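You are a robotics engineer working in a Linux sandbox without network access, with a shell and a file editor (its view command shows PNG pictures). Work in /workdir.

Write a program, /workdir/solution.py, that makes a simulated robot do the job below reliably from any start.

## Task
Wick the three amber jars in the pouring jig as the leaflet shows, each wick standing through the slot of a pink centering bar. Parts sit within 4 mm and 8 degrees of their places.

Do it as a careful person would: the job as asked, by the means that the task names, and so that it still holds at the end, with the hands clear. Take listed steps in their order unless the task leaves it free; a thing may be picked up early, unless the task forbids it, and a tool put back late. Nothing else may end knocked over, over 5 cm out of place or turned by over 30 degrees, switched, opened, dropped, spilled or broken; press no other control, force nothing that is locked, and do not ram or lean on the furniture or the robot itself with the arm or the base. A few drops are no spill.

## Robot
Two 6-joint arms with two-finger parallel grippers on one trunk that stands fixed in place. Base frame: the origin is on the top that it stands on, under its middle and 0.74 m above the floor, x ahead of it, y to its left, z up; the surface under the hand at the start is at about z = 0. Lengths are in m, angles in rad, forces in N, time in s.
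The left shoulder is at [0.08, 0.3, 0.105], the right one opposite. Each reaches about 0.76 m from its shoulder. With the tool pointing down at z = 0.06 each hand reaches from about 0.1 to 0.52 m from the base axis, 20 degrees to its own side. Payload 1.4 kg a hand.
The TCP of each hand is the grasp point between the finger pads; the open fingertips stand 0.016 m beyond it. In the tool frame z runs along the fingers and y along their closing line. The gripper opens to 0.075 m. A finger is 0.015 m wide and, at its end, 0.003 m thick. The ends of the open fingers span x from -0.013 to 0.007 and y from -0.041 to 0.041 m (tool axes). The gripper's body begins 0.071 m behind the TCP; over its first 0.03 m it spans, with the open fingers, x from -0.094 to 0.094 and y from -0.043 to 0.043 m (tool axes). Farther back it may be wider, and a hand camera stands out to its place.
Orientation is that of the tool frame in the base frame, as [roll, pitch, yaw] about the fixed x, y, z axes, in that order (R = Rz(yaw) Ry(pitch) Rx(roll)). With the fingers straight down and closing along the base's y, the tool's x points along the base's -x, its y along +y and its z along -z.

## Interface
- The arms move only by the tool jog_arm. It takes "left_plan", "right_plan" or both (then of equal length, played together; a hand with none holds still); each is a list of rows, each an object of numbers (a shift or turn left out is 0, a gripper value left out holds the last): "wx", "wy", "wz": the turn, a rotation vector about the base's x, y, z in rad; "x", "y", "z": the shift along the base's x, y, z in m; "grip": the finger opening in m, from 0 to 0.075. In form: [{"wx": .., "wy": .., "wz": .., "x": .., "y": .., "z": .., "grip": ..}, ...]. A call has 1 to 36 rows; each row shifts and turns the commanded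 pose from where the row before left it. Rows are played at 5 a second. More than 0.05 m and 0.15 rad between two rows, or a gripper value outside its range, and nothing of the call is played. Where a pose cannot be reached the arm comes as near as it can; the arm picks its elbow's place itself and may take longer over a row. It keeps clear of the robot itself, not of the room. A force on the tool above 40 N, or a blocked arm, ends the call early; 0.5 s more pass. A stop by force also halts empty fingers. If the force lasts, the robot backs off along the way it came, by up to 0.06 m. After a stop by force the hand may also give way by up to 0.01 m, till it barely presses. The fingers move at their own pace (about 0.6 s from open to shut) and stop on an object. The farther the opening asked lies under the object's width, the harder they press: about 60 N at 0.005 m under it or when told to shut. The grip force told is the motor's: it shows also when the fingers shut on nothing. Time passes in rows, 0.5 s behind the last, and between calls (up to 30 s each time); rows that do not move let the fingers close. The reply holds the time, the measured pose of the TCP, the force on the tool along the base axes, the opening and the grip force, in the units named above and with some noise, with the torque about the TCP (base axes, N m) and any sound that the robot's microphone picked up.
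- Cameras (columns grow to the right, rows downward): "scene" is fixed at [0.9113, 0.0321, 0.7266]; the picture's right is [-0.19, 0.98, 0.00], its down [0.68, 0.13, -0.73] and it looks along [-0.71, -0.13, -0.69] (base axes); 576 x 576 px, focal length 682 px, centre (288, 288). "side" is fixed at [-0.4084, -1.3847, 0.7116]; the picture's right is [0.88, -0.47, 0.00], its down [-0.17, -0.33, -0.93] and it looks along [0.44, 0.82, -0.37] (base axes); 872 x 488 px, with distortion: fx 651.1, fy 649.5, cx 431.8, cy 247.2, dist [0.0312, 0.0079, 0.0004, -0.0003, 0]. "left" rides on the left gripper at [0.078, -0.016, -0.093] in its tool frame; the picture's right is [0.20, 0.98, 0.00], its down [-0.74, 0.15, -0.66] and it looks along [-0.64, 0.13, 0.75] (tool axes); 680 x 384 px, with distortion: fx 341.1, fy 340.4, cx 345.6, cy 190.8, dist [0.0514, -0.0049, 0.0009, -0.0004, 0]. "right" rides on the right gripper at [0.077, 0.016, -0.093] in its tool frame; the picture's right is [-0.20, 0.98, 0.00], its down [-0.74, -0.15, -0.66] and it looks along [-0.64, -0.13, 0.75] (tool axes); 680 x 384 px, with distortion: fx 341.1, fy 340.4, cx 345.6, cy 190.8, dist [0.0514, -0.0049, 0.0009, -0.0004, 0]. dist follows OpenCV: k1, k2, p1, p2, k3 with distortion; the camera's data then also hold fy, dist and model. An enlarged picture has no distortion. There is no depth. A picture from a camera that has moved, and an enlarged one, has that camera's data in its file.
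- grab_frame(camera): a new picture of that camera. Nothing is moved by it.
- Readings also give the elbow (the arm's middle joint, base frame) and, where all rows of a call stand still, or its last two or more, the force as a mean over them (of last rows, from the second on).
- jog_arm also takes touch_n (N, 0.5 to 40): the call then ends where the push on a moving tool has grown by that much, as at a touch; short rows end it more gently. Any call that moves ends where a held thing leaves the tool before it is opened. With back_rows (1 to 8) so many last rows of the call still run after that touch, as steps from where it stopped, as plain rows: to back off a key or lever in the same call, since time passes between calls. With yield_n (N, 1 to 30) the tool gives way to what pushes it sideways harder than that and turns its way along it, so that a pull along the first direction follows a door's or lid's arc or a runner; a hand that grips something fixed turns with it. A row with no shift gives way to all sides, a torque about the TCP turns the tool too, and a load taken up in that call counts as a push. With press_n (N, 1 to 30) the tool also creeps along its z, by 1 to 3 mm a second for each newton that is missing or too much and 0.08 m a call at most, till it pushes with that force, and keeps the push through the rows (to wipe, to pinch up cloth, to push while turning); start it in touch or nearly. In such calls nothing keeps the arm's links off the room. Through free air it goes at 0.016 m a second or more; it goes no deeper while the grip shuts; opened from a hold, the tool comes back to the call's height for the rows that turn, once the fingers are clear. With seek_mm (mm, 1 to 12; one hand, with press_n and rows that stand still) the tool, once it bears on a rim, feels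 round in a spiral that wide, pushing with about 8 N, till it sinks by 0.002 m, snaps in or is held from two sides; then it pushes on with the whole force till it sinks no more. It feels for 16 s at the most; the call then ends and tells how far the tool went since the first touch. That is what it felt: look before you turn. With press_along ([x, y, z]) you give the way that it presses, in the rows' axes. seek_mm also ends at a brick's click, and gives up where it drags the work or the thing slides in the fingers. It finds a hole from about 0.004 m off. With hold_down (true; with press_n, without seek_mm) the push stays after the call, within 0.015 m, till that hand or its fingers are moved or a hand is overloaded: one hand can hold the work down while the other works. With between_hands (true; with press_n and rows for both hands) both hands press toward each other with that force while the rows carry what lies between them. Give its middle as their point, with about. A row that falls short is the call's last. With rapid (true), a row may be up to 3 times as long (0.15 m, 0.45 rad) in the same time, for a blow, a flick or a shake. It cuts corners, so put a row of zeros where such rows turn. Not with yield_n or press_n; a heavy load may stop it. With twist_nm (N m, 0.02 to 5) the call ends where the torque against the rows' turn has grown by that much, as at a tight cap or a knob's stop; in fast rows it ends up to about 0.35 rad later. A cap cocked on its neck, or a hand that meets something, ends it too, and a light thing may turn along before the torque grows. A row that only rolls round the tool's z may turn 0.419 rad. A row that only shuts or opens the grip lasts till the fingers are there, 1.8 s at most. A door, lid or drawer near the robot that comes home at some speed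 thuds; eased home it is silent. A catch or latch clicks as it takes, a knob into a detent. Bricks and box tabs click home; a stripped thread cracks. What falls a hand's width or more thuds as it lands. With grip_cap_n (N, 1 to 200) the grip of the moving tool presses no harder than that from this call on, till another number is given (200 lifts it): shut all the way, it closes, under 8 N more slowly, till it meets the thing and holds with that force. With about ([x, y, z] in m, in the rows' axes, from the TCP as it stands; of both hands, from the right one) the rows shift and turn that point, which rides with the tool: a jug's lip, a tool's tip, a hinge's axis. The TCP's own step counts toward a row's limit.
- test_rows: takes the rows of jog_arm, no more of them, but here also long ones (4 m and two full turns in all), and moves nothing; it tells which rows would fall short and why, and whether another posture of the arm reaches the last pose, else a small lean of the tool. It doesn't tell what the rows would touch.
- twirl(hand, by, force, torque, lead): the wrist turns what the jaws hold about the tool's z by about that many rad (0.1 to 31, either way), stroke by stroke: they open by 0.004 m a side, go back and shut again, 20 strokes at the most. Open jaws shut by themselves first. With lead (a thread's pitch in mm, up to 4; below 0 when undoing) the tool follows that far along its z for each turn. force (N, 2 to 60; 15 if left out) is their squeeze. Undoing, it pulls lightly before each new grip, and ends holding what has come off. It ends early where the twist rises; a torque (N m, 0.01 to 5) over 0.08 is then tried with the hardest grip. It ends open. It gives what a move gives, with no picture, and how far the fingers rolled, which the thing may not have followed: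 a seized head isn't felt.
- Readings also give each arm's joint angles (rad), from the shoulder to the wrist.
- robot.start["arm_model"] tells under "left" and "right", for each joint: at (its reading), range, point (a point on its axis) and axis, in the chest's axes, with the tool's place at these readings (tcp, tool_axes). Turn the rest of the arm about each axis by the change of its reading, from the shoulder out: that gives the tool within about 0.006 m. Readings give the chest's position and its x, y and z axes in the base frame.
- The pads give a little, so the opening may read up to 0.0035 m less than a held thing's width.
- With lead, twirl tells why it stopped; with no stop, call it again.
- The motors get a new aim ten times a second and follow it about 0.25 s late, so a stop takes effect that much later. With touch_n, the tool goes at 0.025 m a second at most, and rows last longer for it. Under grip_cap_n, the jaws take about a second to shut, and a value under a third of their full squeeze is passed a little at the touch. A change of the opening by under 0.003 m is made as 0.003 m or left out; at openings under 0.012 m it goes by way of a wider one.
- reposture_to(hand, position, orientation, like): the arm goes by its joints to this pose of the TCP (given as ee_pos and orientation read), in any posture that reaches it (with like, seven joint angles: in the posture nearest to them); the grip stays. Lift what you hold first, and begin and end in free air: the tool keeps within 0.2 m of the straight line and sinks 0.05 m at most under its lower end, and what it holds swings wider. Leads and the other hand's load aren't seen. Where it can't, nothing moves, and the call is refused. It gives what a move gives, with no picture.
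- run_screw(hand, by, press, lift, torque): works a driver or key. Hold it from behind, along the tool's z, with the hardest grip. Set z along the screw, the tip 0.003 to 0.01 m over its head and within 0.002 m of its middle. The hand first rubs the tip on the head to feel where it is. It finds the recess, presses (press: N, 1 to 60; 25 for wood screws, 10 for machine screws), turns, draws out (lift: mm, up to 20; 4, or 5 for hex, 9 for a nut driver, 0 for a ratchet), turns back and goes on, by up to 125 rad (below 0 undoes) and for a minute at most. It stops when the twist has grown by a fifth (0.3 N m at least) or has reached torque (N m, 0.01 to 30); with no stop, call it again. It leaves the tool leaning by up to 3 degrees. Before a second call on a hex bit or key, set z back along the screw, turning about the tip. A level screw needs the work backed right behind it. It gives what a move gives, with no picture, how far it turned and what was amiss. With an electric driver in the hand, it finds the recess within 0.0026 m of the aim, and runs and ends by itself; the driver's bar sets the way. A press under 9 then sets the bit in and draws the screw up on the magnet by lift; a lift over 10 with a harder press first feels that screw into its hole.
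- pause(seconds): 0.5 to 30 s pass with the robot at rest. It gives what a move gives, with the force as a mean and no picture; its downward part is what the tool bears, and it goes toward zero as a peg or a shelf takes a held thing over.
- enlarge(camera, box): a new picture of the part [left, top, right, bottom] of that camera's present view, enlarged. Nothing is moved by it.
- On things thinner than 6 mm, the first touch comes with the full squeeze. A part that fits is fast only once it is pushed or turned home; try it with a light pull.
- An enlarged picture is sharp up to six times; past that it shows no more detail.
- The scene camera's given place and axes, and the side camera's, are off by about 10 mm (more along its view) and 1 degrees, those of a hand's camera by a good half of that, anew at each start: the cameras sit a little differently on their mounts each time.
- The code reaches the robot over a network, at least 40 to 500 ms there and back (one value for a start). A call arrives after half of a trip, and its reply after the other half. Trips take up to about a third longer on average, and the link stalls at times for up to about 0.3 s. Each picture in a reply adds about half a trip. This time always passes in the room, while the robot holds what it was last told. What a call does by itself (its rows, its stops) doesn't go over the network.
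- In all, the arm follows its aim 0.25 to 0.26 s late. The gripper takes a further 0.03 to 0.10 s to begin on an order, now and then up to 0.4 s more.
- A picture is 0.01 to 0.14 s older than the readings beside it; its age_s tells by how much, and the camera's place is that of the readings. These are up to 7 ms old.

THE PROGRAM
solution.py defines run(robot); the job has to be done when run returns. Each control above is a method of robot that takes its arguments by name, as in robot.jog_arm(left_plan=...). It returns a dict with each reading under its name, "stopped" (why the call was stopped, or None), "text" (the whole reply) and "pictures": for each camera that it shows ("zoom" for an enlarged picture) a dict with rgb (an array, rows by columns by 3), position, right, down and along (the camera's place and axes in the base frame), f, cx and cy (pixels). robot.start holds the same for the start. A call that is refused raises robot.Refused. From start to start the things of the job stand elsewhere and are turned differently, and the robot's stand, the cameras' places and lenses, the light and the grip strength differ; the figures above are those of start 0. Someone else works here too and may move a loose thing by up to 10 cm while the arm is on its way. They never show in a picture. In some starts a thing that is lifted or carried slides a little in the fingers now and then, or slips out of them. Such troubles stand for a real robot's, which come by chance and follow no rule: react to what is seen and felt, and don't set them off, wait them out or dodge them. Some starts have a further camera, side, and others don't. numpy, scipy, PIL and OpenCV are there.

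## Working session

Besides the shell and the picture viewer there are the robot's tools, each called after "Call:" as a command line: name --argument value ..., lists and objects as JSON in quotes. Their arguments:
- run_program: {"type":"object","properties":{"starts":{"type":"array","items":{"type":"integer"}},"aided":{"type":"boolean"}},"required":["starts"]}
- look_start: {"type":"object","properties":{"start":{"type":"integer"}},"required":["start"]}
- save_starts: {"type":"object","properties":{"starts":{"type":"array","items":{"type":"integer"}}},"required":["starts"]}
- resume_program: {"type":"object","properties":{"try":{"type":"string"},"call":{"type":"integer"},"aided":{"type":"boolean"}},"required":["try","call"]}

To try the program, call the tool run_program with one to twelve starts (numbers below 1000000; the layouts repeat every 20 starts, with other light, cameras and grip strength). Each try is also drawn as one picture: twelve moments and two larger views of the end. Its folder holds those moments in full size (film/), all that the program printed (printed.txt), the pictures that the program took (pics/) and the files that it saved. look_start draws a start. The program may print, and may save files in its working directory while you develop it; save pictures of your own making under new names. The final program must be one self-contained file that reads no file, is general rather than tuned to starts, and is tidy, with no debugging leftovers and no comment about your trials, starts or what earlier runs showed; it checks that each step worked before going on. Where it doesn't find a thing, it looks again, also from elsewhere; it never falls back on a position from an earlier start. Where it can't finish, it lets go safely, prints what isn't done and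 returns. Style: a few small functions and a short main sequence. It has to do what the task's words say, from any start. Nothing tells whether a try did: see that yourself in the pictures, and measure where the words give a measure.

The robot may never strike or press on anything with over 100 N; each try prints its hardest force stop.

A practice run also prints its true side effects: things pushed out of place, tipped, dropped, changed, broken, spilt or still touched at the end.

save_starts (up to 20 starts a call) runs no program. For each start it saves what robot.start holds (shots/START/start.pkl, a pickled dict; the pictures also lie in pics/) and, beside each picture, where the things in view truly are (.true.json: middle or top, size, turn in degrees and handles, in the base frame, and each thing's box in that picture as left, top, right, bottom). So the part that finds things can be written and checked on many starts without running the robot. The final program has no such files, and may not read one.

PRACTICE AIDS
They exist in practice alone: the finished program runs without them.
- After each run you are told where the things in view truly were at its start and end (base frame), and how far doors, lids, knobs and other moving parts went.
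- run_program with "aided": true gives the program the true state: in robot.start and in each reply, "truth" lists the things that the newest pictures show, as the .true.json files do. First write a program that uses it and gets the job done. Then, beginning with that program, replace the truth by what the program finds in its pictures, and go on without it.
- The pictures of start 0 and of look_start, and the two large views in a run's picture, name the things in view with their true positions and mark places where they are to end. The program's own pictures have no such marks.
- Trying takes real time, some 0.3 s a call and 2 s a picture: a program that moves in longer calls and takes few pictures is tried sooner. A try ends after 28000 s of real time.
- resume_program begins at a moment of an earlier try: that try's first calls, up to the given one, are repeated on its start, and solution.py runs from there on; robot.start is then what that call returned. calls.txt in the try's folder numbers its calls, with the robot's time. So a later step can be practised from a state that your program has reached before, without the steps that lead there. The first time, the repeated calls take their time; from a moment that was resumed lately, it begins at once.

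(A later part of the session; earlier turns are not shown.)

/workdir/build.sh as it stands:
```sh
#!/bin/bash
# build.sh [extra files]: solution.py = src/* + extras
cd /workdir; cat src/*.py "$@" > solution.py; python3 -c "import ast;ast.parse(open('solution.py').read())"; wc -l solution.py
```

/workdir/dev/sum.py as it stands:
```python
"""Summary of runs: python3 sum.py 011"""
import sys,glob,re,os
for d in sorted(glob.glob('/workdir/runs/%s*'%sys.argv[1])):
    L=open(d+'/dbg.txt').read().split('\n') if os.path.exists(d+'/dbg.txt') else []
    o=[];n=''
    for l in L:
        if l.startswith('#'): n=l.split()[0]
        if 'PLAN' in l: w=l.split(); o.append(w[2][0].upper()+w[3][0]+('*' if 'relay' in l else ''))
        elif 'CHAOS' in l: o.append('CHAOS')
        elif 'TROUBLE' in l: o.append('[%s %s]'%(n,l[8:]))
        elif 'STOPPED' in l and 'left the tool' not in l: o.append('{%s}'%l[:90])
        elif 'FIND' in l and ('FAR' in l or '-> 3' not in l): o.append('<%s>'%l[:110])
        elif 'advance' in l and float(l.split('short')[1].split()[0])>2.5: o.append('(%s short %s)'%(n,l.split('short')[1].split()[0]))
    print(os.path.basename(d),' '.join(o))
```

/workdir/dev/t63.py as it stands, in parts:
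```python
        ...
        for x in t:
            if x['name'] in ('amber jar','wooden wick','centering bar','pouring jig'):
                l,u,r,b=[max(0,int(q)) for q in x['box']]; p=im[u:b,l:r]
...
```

View /workdir/view/a.png

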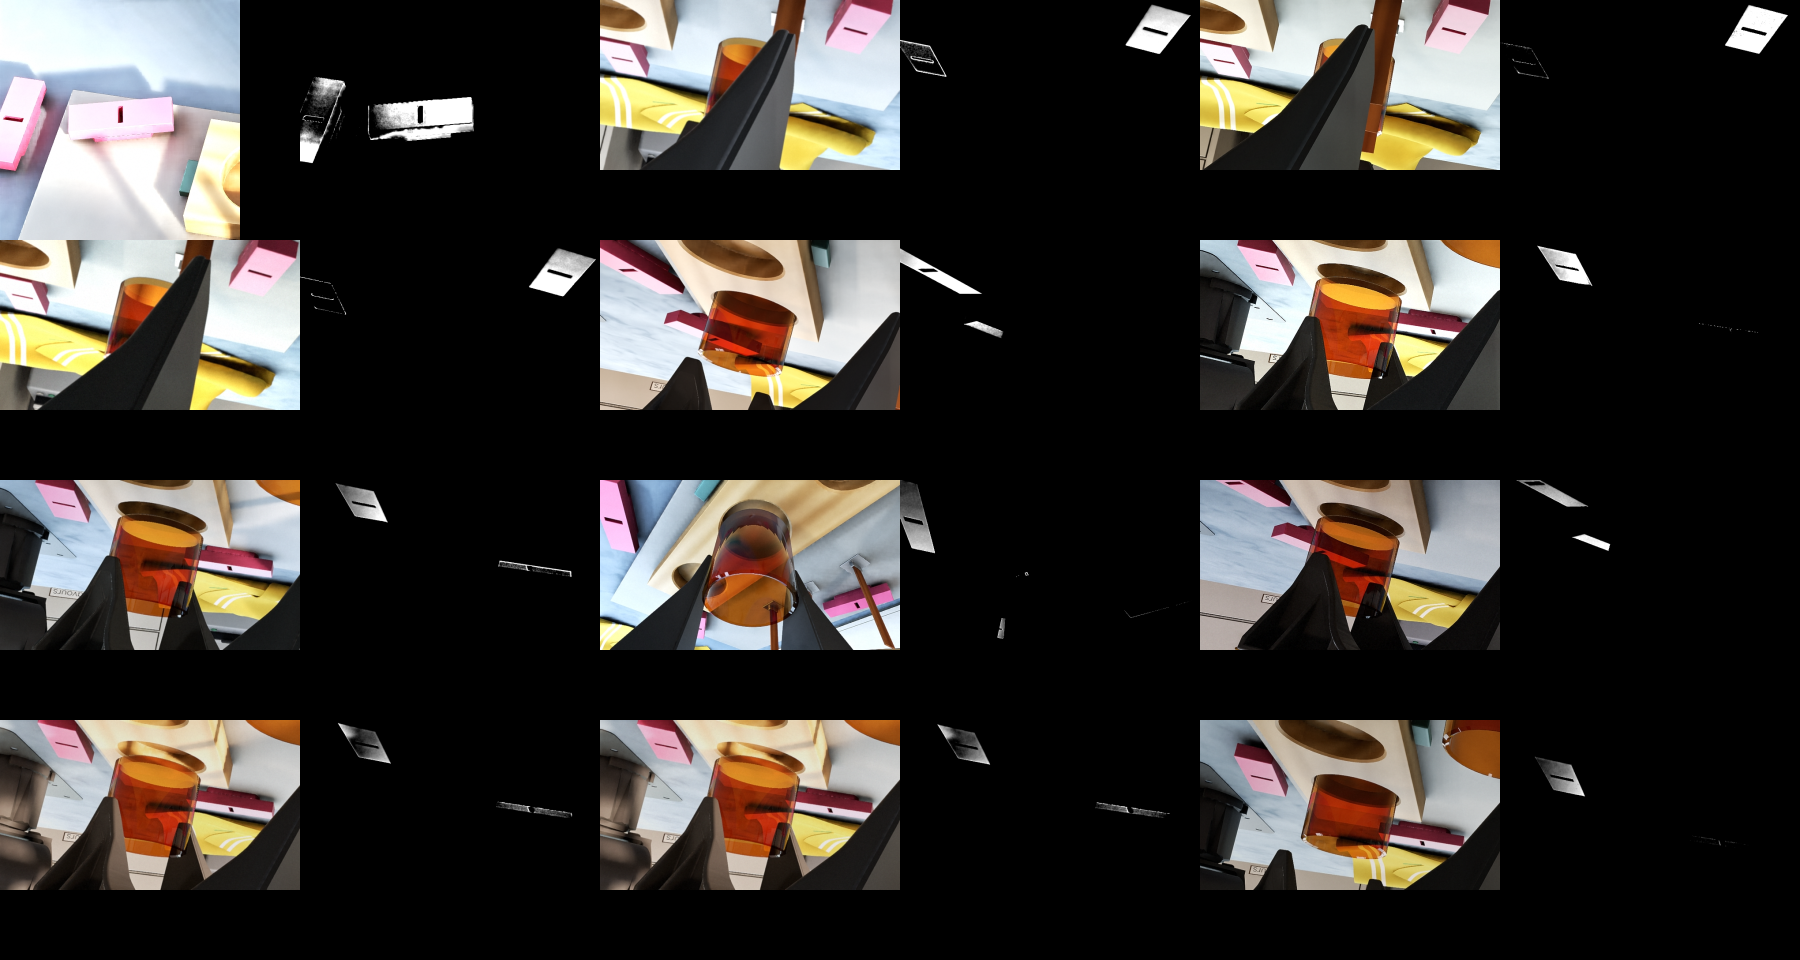

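```bash
cd /workdir/dev; sed -i "s/if x\['name'\] in (/if 'box' in x and x['name'] in (/" t63.py; python3 t63.py
```

```text
[(609, 0.31), (646, 0.25), (674, 0.22), (616, 0.22), (666, 0.2), (655, 0.17), (614, 0.14), (670, 0.14), (641, 0.13), (444, 0.12), (662, 0.12), (663, 0.12), (415, 0.11), (13, 0.11), (400, 0.1), (450, 0.1)]
```

View /workdir/view/a.png

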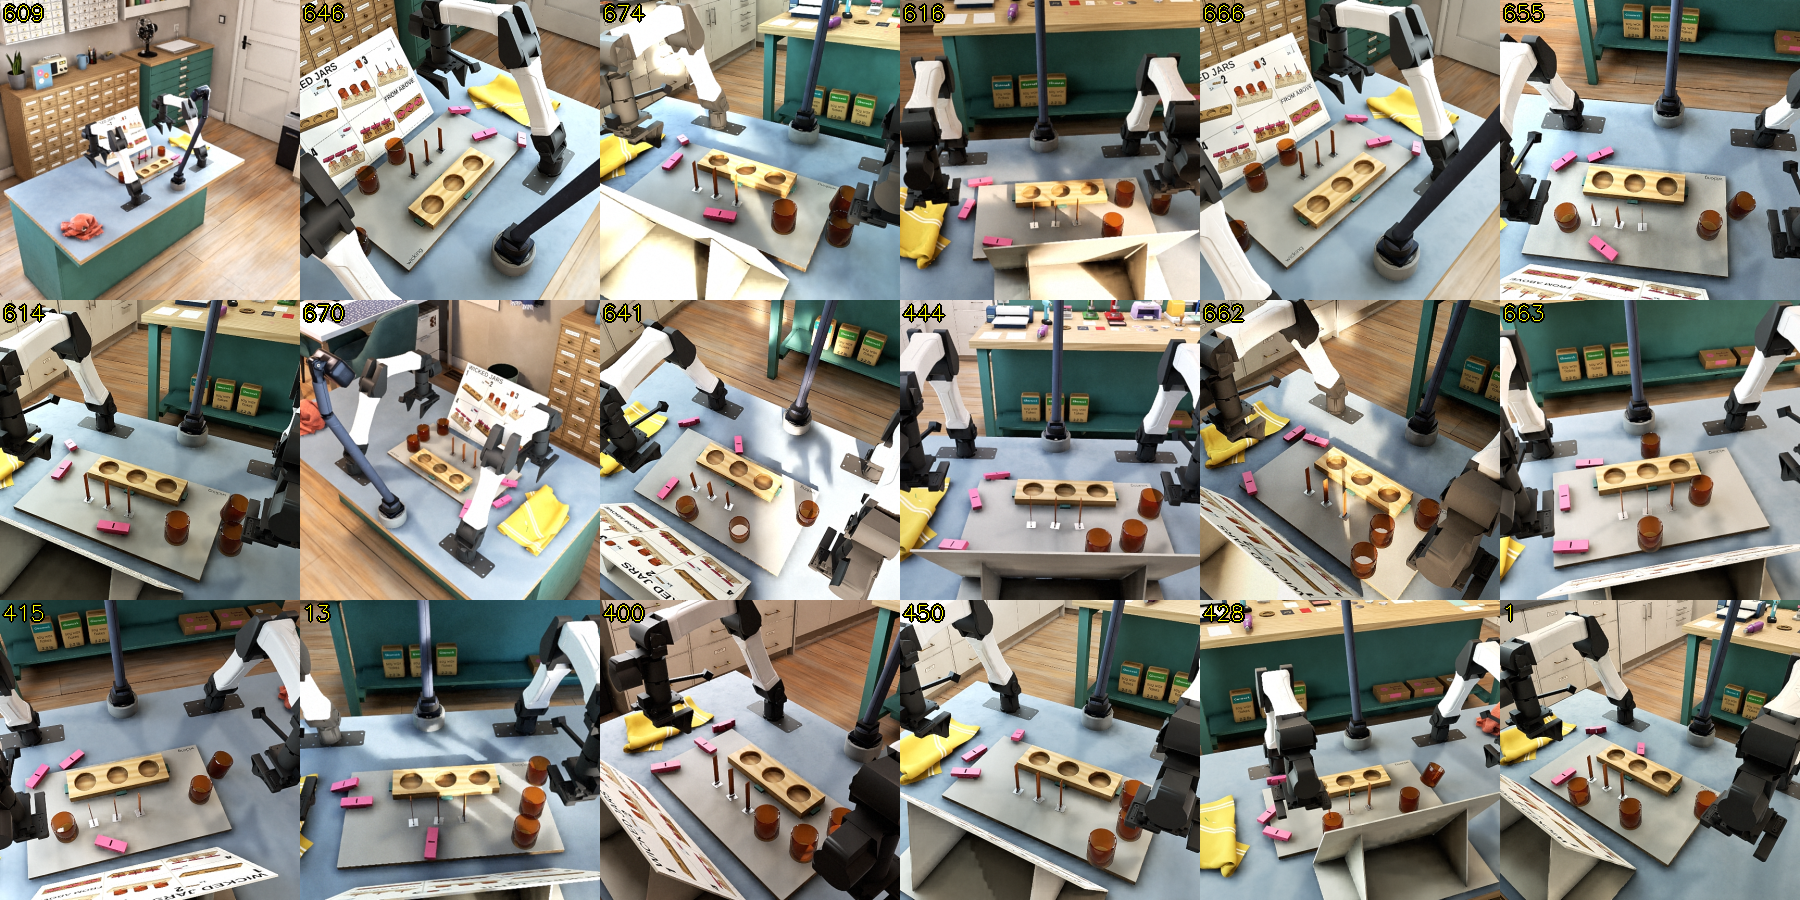

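```bash
cd /workdir; ./build.sh dev/logger.py dev/recorder.py; rm -rf /tmp/src_046; cp -r src /tmp/src_046; df -h /workdir | tail -1
```

```text
1852 solution.py
/dev/vda        252G   19G   63G  23% /
```

Call:
run_program --starts '[502,609,674,616,641,662,670,428]' --aided true

```text
start 502: the program ran to its end; ended at 798 s after 645 calls; force stops 0; side effects: none; picture: runs/046_start502/film.png
truly, at the start (base frame, m): amber jar middle [0.285, 0.18, 0.042], turned -90.0 degrees; wooden wick middle [0.395, 0.015, 0.058], turned -82.0 degrees; centering bar middle [0.252, -0.304, 0.008], turned 0.0 degrees; amber jar middle [0.391, 0.121, 0.042], turned 41.0 degrees; wooden wick middle [0.395, -0.045, 0.058], turned -100.0 degrees; centering bar middle [0.242, -0.223, 0.02], turned 106.0 degrees; amber jar middle [0.476, 0.134, 0.042], turned -1.0 degrees; wooden wick middle [0.395, -0.105, 0.058], turned -87.0 degrees; centering bar middle [0.478, -0.242, 0.02], turned 62.0 degrees; yellow tea towel middle [0.363, -0.442, 0.008], its own corners [[0.211, -0.397, 0.001], [0.213, -0.528, 0.001], [0.258, -0.487, 0.006], [0.424, -0.334, 0.001]], 35% lying open; wicking board middle [0.355, -0.02, 0.01], turned -90.0 degrees; pouring jig middle [0.28, -0.02, 0.023], turned -90.0 degrees; leaflet middle [0.628, -0.031, 0.133], turned -89.0 degrees
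truly, at the end (base frame, m): amber jar middle [0.28, -0.021, 0.048], turned -123.0 degrees; wooden wick middle [0.281, 0.068, 0.069], turned -90.0 degrees; centering bar middle [0.281, -0.109, 0.081], turned 90.0 degrees; amber jar middle [0.281, 0.069, 0.048], turned 23.0 degrees; wooden wick middle [0.28, -0.108, 0.069], turned -89.0 degrees; centering bar middle [0.281, -0.021, 0.081], turned 90.0 degrees; amber jar middle [0.28, -0.109, 0.048], turned -57.0 degrees; wooden wick middle [0.281, -0.02, 0.069], turned -90.0 degrees; centering bar middle [0.281, 0.069, 0.081], turned 90.0 degrees; yellow tea towel middle [0.363, -0.442, 0.008], its own corners [[0.211, -0.397, 0.001], [0.213, -0.528, 0.001], [0.258, -0.487, 0.006], [0.424, -0.334, 0.001]], 35% lying open; wicking board middle [0.355, -0.02, 0.01], turned -90.0 degrees; leaflet middle [0.628, -0.031, 0.133], turned -89.0 degrees; pouring jig middle [0.28, -0.02, 0.023], turned -90.0 degrees
Trouble: a bar slipped out of the fingers
All jars are in place.
All wicks are in place.
All bars are in place.
cpu 115 s, calls 645, pictures 220

start 609: the program ran to its end; ended at 670 s after 779 calls; force stops 0; side effects: none; picture: runs/046_start609/film.png
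truly, at the start (base frame, m): amber jar middle [0.266, 0.229, 0.042], turned -90.0 degrees; wooden wick middle [0.345, 0.015, 0.058], turned -82.0 degrees; centering bar middle [0.23, -0.22, 0.02], turned -87.0 degrees; amber jar middle [0.327, 0.112, 0.042], turned -120.0 degrees; wooden wick middle [0.345, -0.045, 0.058], turned -100.0 degrees; centering bar middle [0.169, -0.225, 0.02], turned 105.0 degrees; amber jar middle [0.327, -0.18, 0.042], turned 103.0 degrees; wooden wick middle [0.345, -0.105, 0.058], turned -87.0 degrees; centering bar middle [0.386, -0.056, 0.02], turned -95.0 degrees; yellow tea towel middle [0.313, -0.442, 0.008], its own corners [[0.161, -0.397, 0.001], [0.163, -0.528, 0.001], [0.208, -0.487, 0.006], [0.374, -0.334, 0.001]], 35% lying open; wicking board middle [0.305, -0.02, 0.01], turned -90.0 degrees; leaflet middle [0.581, -0.026, 0.133], turned -89.0 degrees; pouring jig middle [0.23, -0.02, 0.023], turned -90.0 degrees
truly, at the end (base frame, m): amber jar middle [0.23, -0.021, 0.048], turned -135.0 degrees; wooden wick middle [0.231, 0.067, 0.069], turned -90.0 degrees; centering bar middle [0.23, -0.109, 0.081], turned -90.0 degrees; amber jar middle [0.23, 0.069, 0.048], turned -139.0 degrees; wooden wick middle [0.229, -0.108, 0.069], turned -90.0 degrees; centering bar middle [0.23, -0.021, 0.081], turned 90.0 degrees; amber jar middle [0.23, -0.109, 0.048], turned 105.0 degrees; wooden wick middle [0.229, -0.02, 0.069], turned -91.0 degrees; centering bar middle [0.23, 0.069, 0.081], turned -90.0 degrees; yellow tea towel middle [0.313, -0.442, 0.008], its own corners [[0.161, -0.397, 0.001], [0.163, -0.528, 0.001], [0.208, -0.487, 0.006], [0.374, -0.334, 0.001]], 35% lying open; wicking board middle [0.305, -0.02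, 0.01], turned -90.0 degrees; leaflet middle [0.581, -0.026, 0.133], turned -89.0 degrees; pouring jig middle [0.23, -0.02, 0.023], turned -90.0 degrees
Trouble: a jar is not where it was
All jars are in place.
All wicks are in place.
All bars are in place.
cpu 121 s, calls 779, pictures 231

start 674: the program ran to its end; ended at 815 s after 674 calls; force stops 0; side effects: none; picture: runs/046_start674/film.png
truly, at the start (base frame, m): amber jar middle [0.293, 0.206, 0.036], turned 11.0 degrees; wooden wick middle [0.395, -0.035, 0.058], turned -82.0 degrees; centering bar middle [0.334, -0.283, 0.02], turned -174.0 degrees; amber jar middle [0.378, 0.216, 0.03], turned 42.0 degrees; wooden wick middle [0.395, -0.095, 0.058], turned -100.0 degrees; centering bar middle [0.218, -0.334, 0.015], turned 52.0 degrees; amber jar middle [0.41, 0.096, 0.042], turned 28.0 degrees; wooden wick middle [0.395, -0.155, 0.058], turned -87.0 degrees; centering bar middle [0.454, -0.047, 0.02], turned 105.0 degrees; yellow tea towel middle [0.363, -0.492, 0.008], its own corners [[0.211, -0.447, 0.001], [0.213, -0.578, 0.001], [0.258, -0.537, 0.006], [0.424, -0.384, 0.001]], 35% lying open; wicking board middle [0.355, -0.07, 0.01], turned -90.0 degrees; pouring jig middle [0.28, -0.07, 0.023], turned -90.0 degrees; leaflet middle [0.624, -0.052, 0.133], turned -90.0 degrees; orange t-shirt middle [0.131, 0.628, 0.032], its own corners (two of the hem, then the upper outer ends) [[0.135, 0.549, 0.001], [0.127, 0.621, 0.001], [0.229, 0.677, 0.001], [0.054, 0.573, 0.001]], the middle of its top edge [0.153, 0.712, 0.005], 20% lying open
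truly, at the end (base frame, m): amber jar middle [0.28, -0.071, 0.048], turned -44.0 degrees; wooden wick middle [0.28, 0.018, 0.069], turned -90.0 degrees; centering bar middle [0.28, -0.071, 0.081], turned -90.0 degrees; amber jar middle [0.28, -0.159, 0.048], turned -3.0 degrees; wooden wick middle [0.281, -0.07, 0.069], turned -92.0 degrees; centering bar middle [0.28, -0.159, 0.081], turned -90.0 degrees; amber jar middle [0.28, 0.019, 0.048], turned 0.0 degrees; wooden wick middle [0.281, -0.158, 0.069], turned -90.0 degrees; centering bar middle [0.28, 0.019, 0.081], turned 90.0 degrees; yellow tea towel middle [0.363, -0.492, 0.008], its own corners [[0.211, -0.447, 0.001], [0.213, -0.578, 0.001], [0.258, -0.537, 0.006], [0.424, -0.384, 0.001]], 35% lying open; wicking board middle [0.355, -0.07, 0.01], turned -90.0 degrees; leaflet middle [0.624, -0.052, 0.133], turned -90.0 degrees; pouring jig middle [0.28, -0.07, 0.023], turned -90.0 degrees
Trouble: a jar slipped out of the fingers
Trouble: a jar is not where it was
Trouble: the fingers did not get a jar
Trouble: the left arm cannot reach its aim
All jars are in place.
All wicks are in place.
All bars are in place.
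cpu 177 s, calls 674, pictures 253

start 616: the program ran to its end; ended at 661 s after 697 calls; force stops 0; side effects: none; picture: runs/046_start616/film.png
truly, at the start (base frame, m): amber jar middle [0.323, 0.215, 0.042], turned 95.0 degrees; wooden wick middle [0.395, 0.065, 0.058], turned -82.0 degrees; centering bar middle [0.313, -0.249, 0.008], turned -17.0 degrees; amber jar middle [0.351, 0.316, 0.03], turned -93.0 degrees; wooden wick middle [0.395, 0.005, 0.058], turned -100.0 degrees; centering bar middle [0.194, -0.216, 0.008], turned -83.0 degrees; amber jar middle [0.446, 0.154, 0.042], turned 150.0 degrees; wooden wick middle [0.395, -0.055, 0.058], turned -87.0 degrees; centering bar middle [0.456, -0.155, 0.02], turned 77.0 degrees; yellow tea towel middle [0.363, -0.392, 0.008], its own corners [[0.211, -0.347, 0.001], [0.213, -0.478, 0.001], [0.258, -0.437, 0.006], [0.424, -0.284, 0.001]], 35% lying open; wicking board middle [0.355, 0.03, 0.01], turned -90.0 degrees; pouring jig middle [0.28, 0.03, 0.023], turned -90.0 degrees; leaflet middle [0.618, 0.049, 0.133], turned -89.0 degrees
truly, at the end (base frame, m): amber jar middle [0.28, 0.119, 0.048], turned 64.0 degrees; wooden wick middle [0.28, 0.118, 0.069], turned -91.0 degrees; centering bar middle [0.28, -0.059, 0.081], turned 90.0 degrees; amber jar middle [0.28, -0.059, 0.048], turned -162.0 degrees; wooden wick middle [0.28, 0.03, 0.069], turned -90.0 degrees; centering bar middle [0.28, 0.119, 0.081], turned -90.0 degrees; amber jar middle [0.28, 0.029, 0.048], turned 122.0 degrees; wooden wick middle [0.279, -0.058, 0.069], turned -90.0 degrees; centering bar middle [0.28, 0.029, 0.081], turned 90.0 degrees; yellow tea towel middle [0.363, -0.392, 0.008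], its own corners [[0.211, -0.347, 0.001], [0.213, -0.478, 0.001], [0.258, -0.437, 0.006], [0.424, -0.284, 0.001]], 35% lying open; wicking board middle [0.355, 0.03, 0.01], turned -90.0 degrees; leaflet middle [0.618, 0.049, 0.133], turned -89.0 degrees; pouring jig middle [0.28, 0.03, 0.023], turned -90.0 degrees
All jars are in place.
All wicks are in place.
All bars are in place.
cpu 110 s, calls 697, pictures 205

start 641: the program ran to its end; ended at 756 s after 751 calls; force stops 0; side effects: none; picture: runs/046_start641/film.png
truly, at the start (base frame, m): amber jar middle [0.313, 0.177, 0.042], turned 3.0 degrees; wooden wick middle [0.395, -0.035, 0.058], turned -82.0 degrees; centering bar middle [0.19, -0.126, 0.011], turned -145.0 degrees; amber jar middle [0.449, 0.036, 0.042], turned -156.0 degrees; wooden wick middle [0.395, -0.095, 0.058], turned -100.0 degrees; centering bar middle [0.193, -0.331, 0.012], turned -43.0 degrees; amber jar middle [0.471, -0.124, 0.042], turned -139.0 degrees; wooden wick middle [0.395, -0.155, 0.058], turned -87.0 degrees; centering bar middle [0.44, -0.224, 0.02], turned -2.0 degrees; yellow tea towel middle [0.363, -0.492, 0.008], its own corners [[0.211, -0.447, 0.001], [0.213, -0.578, 0.001], [0.258, -0.537, 0.006], [0.424, -0.384, 0.001]], 35% lying open; wicking board middle [0.355, -0.07, 0.01], turned -90.0 degrees; pouring jig middle [0.28, -0.07, 0.023], turned -90.0 degrees; leaflet middle [0.63, -0.086, 0.133], turned -92.0 degrees
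truly, at the end (base frame, m): amber jar middle [0.28, 0.017, 0.048], turned -28.0 degrees; wooden wick middle [0.279, 0.017, 0.069], turned -89.0 degrees; centering bar middle [0.28, -0.071, 0.081], turned -91.0 degrees; amber jar middle [0.28, -0.071, 0.048], turned -152.0 degrees; wooden wick middle [0.281, -0.158, 0.069], turned -90.0 degrees; centering bar middle [0.28, 0.017, 0.081], turned 90.0 degrees; amber jar middle [0.28, -0.159, 0.048], turned -114.0 degrees; wooden wick middle [0.28, -0.07, 0.069], turned -90.0 degrees; centering bar middle [0.28, -0.159, 0.081], turned 90.0 degrees; yellow tea towel middle [0.363, -0.492, 0.008], its own corners [[0.211, -0.447, 0.001], [0.213, -0.578, 0.001], [0.258, -0.537, 0.006], [0.424, -0.384, 0.001]], 35% lying open; wicking board middle [0.355, -0.07, 0.01], turned -90.0 degrees; leaflet middle [0.63, -0.086, 0.133], turned -92.0 degrees; pouring jig middle [0.28, -0.07, 0.023], turned -90.0 degrees
All jars are in place.
All wicks are in place.
All bars are in place.
cpu 134 s, calls 751, pictures 225

start 662: the program ran to its end; ended at 708 s after 733 calls; force stops 0; side effects: none; picture: runs/046_start662/film.png
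truly, at the start (base frame, m): amber jar middle [0.285, 0.18, 0.042], turned -90.0 degrees; wooden wick middle [0.395, 0.015, 0.058], turned -82.0 degrees; centering bar middle [0.252, -0.304, 0.008], turned 0.0 degrees; amber jar middle [0.391, 0.121, 0.042], turned 41.0 degrees; wooden wick middle [0.395, -0.045, 0.058], turned -100.0 degrees; centering bar middle [0.242, -0.223, 0.02], turned 106.0 degrees; amber jar middle [0.476, 0.134, 0.042], turned -1.0 degrees; wooden wick middle [0.395, -0.105, 0.058], turned -87.0 degrees; centering bar middle [0.478, -0.242, 0.02], turned 62.0 degrees; yellow tea towel middle [0.363, -0.442, 0.008], its own corners [[0.211, -0.397, 0.001], [0.213, -0.528, 0.001], [0.258, -0.487, 0.006], [0.424, -0.334, 0.001]], 35% lying open; wicking board middle [0.355, -0.02, 0.01], turned -90.0 degrees; pouring jig middle [0.28, -0.02, 0.023], turned -90.0 degrees; leaflet middle [0.628, -0.031, 0.133], turned -89.0 degrees
truly, at the end (base frame, m): amber jar middle [0.28, -0.109, 0.048], turned -123.0 degrees; wooden wick middle [0.281, 0.068, 0.069], turned -90.0 degrees; centering bar middle [0.281, -0.109, 0.081], turned 90.0 degrees; amber jar middle [0.28, 0.069, 0.048], turned 21.0 degrees; wooden wick middle [0.282, -0.019, 0.069], turned -90.0 degrees; centering bar middle [0.281, -0.02, 0.081], turned 90.0 degrees; amber jar middle [0.281, -0.02, 0.048], turned -57.0 degrees; wooden wick middle [0.282, -0.108, 0.069], turned -90.0 degrees; centering bar middle [0.281, 0.069, 0.081], turned 90.0 degrees; yellow tea towel middle [0.363, -0.442, 0.008], its own corners [[0.211, -0.397, 0.001], [0.213, -0.528, 0.001], [0.258, -0.487, 0.006], [0.424, -0.334, 0.001]], 35% lying open; wicking board middle [0.355, -0.02,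 0.01], turned -90.0 degrees; leaflet middle [0.628, -0.031, 0.133], turned -89.0 degrees; pouring jig middle [0.28, -0.02, 0.023], turned -90.0 degrees
All jars are in place.
All wicks are in place.
All bars are in place.
cpu 116 s, calls 733, pictures 247

start 670: the program ran to its end; ended at 1076 s after 848 calls; force stops 0; side effects: none; picture: runs/046_start670/film.png
truly, at the start (base frame, m): amber jar middle [0.307, 0.211, 0.042], turned 89.0 degrees; wooden wick middle [0.395, 0.065, 0.058], turned -82.0 degrees; centering bar middle [0.324, -0.249, 0.008], turned 166.0 degrees; amber jar middle [0.385, 0.23, 0.042], turned -90.0 degrees; wooden wick middle [0.395, 0.005, 0.058], turned -100.0 degrees; centering bar middle [0.2, -0.179, 0.015], turned -162.0 degrees; amber jar middle [0.475, 0.197, 0.042], turned 164.0 degrees; wooden wick middle [0.395, -0.055, 0.058], turned -87.0 degrees; centering bar middle [0.409, -0.209, 0.02], turned 115.0 degrees; yellow tea towel middle [0.363, -0.392, 0.008], its own corners [[0.211, -0.347, 0.001], [0.213, -0.478, 0.001], [0.258, -0.437, 0.006], [0.424, -0.284, 0.001]], 35% lying open; wicking board middle [0.355, 0.03, 0.01], turned -90.0 degrees; pouring jig middle [0.28, 0.03, 0.023], turned -90.0 degrees; leaflet middle [0.626, 0.027, 0.133], turned -91.0 degrees
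truly, at the end (base frame, m): amber jar middle [0.281, -0.059, 0.048], turned 59.0 degrees; wooden wick middle [0.28, 0.03, 0.069], turned -90.0 degrees; centering bar middle [0.281, 0.119, 0.081], turned -90.0 degrees; amber jar middle [0.28, 0.029, 0.048], turned -127.0 degrees; wooden wick middle [0.282, 0.118, 0.069], turned -90.0 degrees; centering bar middle [0.281, -0.059, 0.081], turned -92.0 degrees; amber jar middle [0.28, 0.119, 0.048], turned 122.0 degrees; wooden wick middle [0.282, -0.058, 0.069], turned -92.0 degrees; centering bar middle [0.28, 0.029, 0.081], turned 90.0 degrees; yellow tea towel middle [0.363, -0.392, 0.008], its own corners [[0.211, -0.347, 0.001], [0.213, -0.478, 0.001], [0.258, -0.437, 0.006], [0.424, -0.284, 0.001]], 35% lying open; wicking board middle [0.355, 0.03, 0.01], turned -90.0 degrees; leaflet middle [0.626, 0.027, 0.133], turned -91.0 degrees; pouring jig middle [0.28, 0.03, 0.023], turned -90.0 degrees
All jars are in place.
All wicks are in place.
All bars are in place.
cpu 122 s, calls 848, pictures 231

start 428: the program ran to its end; ended at 732 s after 1050 calls; force stops 0; side effects: none; picture: runs/046_start428/film.png
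truly, at the start (base frame, m): amber jar middle [0.295, 0.144, 0.039], turned 82.0 degrees; wooden wick middle [0.345, -0.085, 0.058], turned -82.0 degrees; centering bar middle [0.29, -0.367, 0.02], turned -50.0 degrees; amber jar middle [0.384, 0.023, 0.042], turned -34.0 degrees; wooden wick middle [0.345, -0.145, 0.058], turned -100.0 degrees; centering bar middle [0.137, -0.312, 0.012], turned 85.0 degrees; amber jar middle [0.417, -0.215, 0.042], turned -26.0 degrees; wooden wick middle [0.345, -0.205, 0.058], turned -87.0 degrees; centering bar middle [0.373, -0.359, 0.02], turned 52.0 degrees; wicking board middle [0.305, -0.12, 0.01], turned -90.0 degrees; pouring jig middle [0.23, -0.12, 0.023], turned -90.0 degrees; leaflet middle [0.584, -0.081, 0.133], turned -90.0 degrees; yellow tea towel middle [0.313, -0.542, 0.008], its own corners [[0.161, -0.497, 0.001], [0.163, -0.628, 0.001], [0.208, -0.587, 0.006], [0.374, -0.434, 0.001]], 35% lying open; orange t-shirt middle [0.081, 0.578, 0.032], its own corners (two of the hem, then the upper outer ends) [[0.085, 0.499, 0.001], [0.077, 0.571, 0.001], [0.179, 0.627, 0.001], [0.004, 0.523, 0.001]], the middle of its top edge [0.103, 0.662, 0.005], 20% lying open
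truly, at the end (base frame, m): amber jar middle [0.231, -0.032, 0.048], turned 49.0 degrees; wooden wick middle [0.23, -0.121, 0.069], turned -90.0 degrees; centering bar middle [0.231, -0.032, 0.081], turned 90.0 degrees; amber jar middle [0.23, -0.209, 0.048], turned -23.0 degrees; wooden wick middle [0.229, -0.208, 0.069], turned -89.0 degrees; centering bar middle [0.23, -0.209, 0.081], turned -90.0 degrees; amber jar middle [0.23, -0.121, 0.048], turned 1.0 degrees; wooden wick middle [0.23, -0.032, 0.069], turned -91.0 degrees; centering bar middle [0.231, -0.121, 0.081], turned 90.0 degrees; yellow tea towel middle [0.313, -0.542, 0.008], its own corners [[0.161, -0.497, 0.001], [0.163, -0.628, 0.001], [0.208, -0.587, 0.006], [0.374, -0.434, 0.001]], 35% lying open; leaflet middle [0.584, -0.081, 0.133], turned -90.0 degrees; wicking board middle [0.305, -0.12, 0.01], turned -90.0 degrees; pouring jig middle [0.23, -0.12, 0.023], turned -90.0 degrees
All jars are in place.
All wicks are in place.
All bars are in place.
cpu 150 s, calls 1050, pictures 213
```

```bash
cd /workdir; ls; ls src; cat build.sh; diff -r src /tmp/src_046 && echo same
```

```text
build.sh
dev
pics
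runs
shots
solution.py
src
start0
view
a_geometry.py
b_shapes.py
c_vision.py
d_chain.py
e_arm.py
f_kinds.py
g_finding.py
h_cell.py
i_planning.py
j_handling.py
k_main.py
#!/bin/bash
# build.sh [extra files]: solution.py = src/* + extras
cd /workdir; cat src/*.py "$@" > solution.py; python3 -c "import ast;ast.parse(open('solution.py').read())"; wc -l solution.py
same
```

```bash
cd /workdir; python3 dev/sum.py 046 | head -120
```

```text
046_start428 Rj Lj Rj Rw Rw Rw Rb Rb Rb* Rb
046_start502 Lj Lj Lj Rw Rw Lw Rb Rb Rb [#556 a bar slipped out of the fingers] Lb
046_start609 Lj [#67 a jar is not where it was] Rj Lj Lj Rw Lw Rw Rb Lb Rb
046_start616 Lj Lj Lj Lw Lw Rw Rb Rb Lb
046_start641 Lj Rj Rj Rw Rw Rw Rb Rb Rb* Rb
046_start662 Lj Lj Lj Rw Lw Rw Rb Rb (#516 short 2.8) (#518 short 3.2) Rb (#618 short 3.1) (#649 short 2.7) Lb
046_start670 Lj Lj Lj Lw Rw Lw Rb Rb Lb Rb
046_start674 Lj [#53 a jar slipped out of the fingers] Lj [#69 a jar is not where it was] Lj Lj Lj* [#209 the fingers did not get a jar] Lj [#277 the left arm cannot reach its aim] Lw Rw Rw Rb Rb Lb
```

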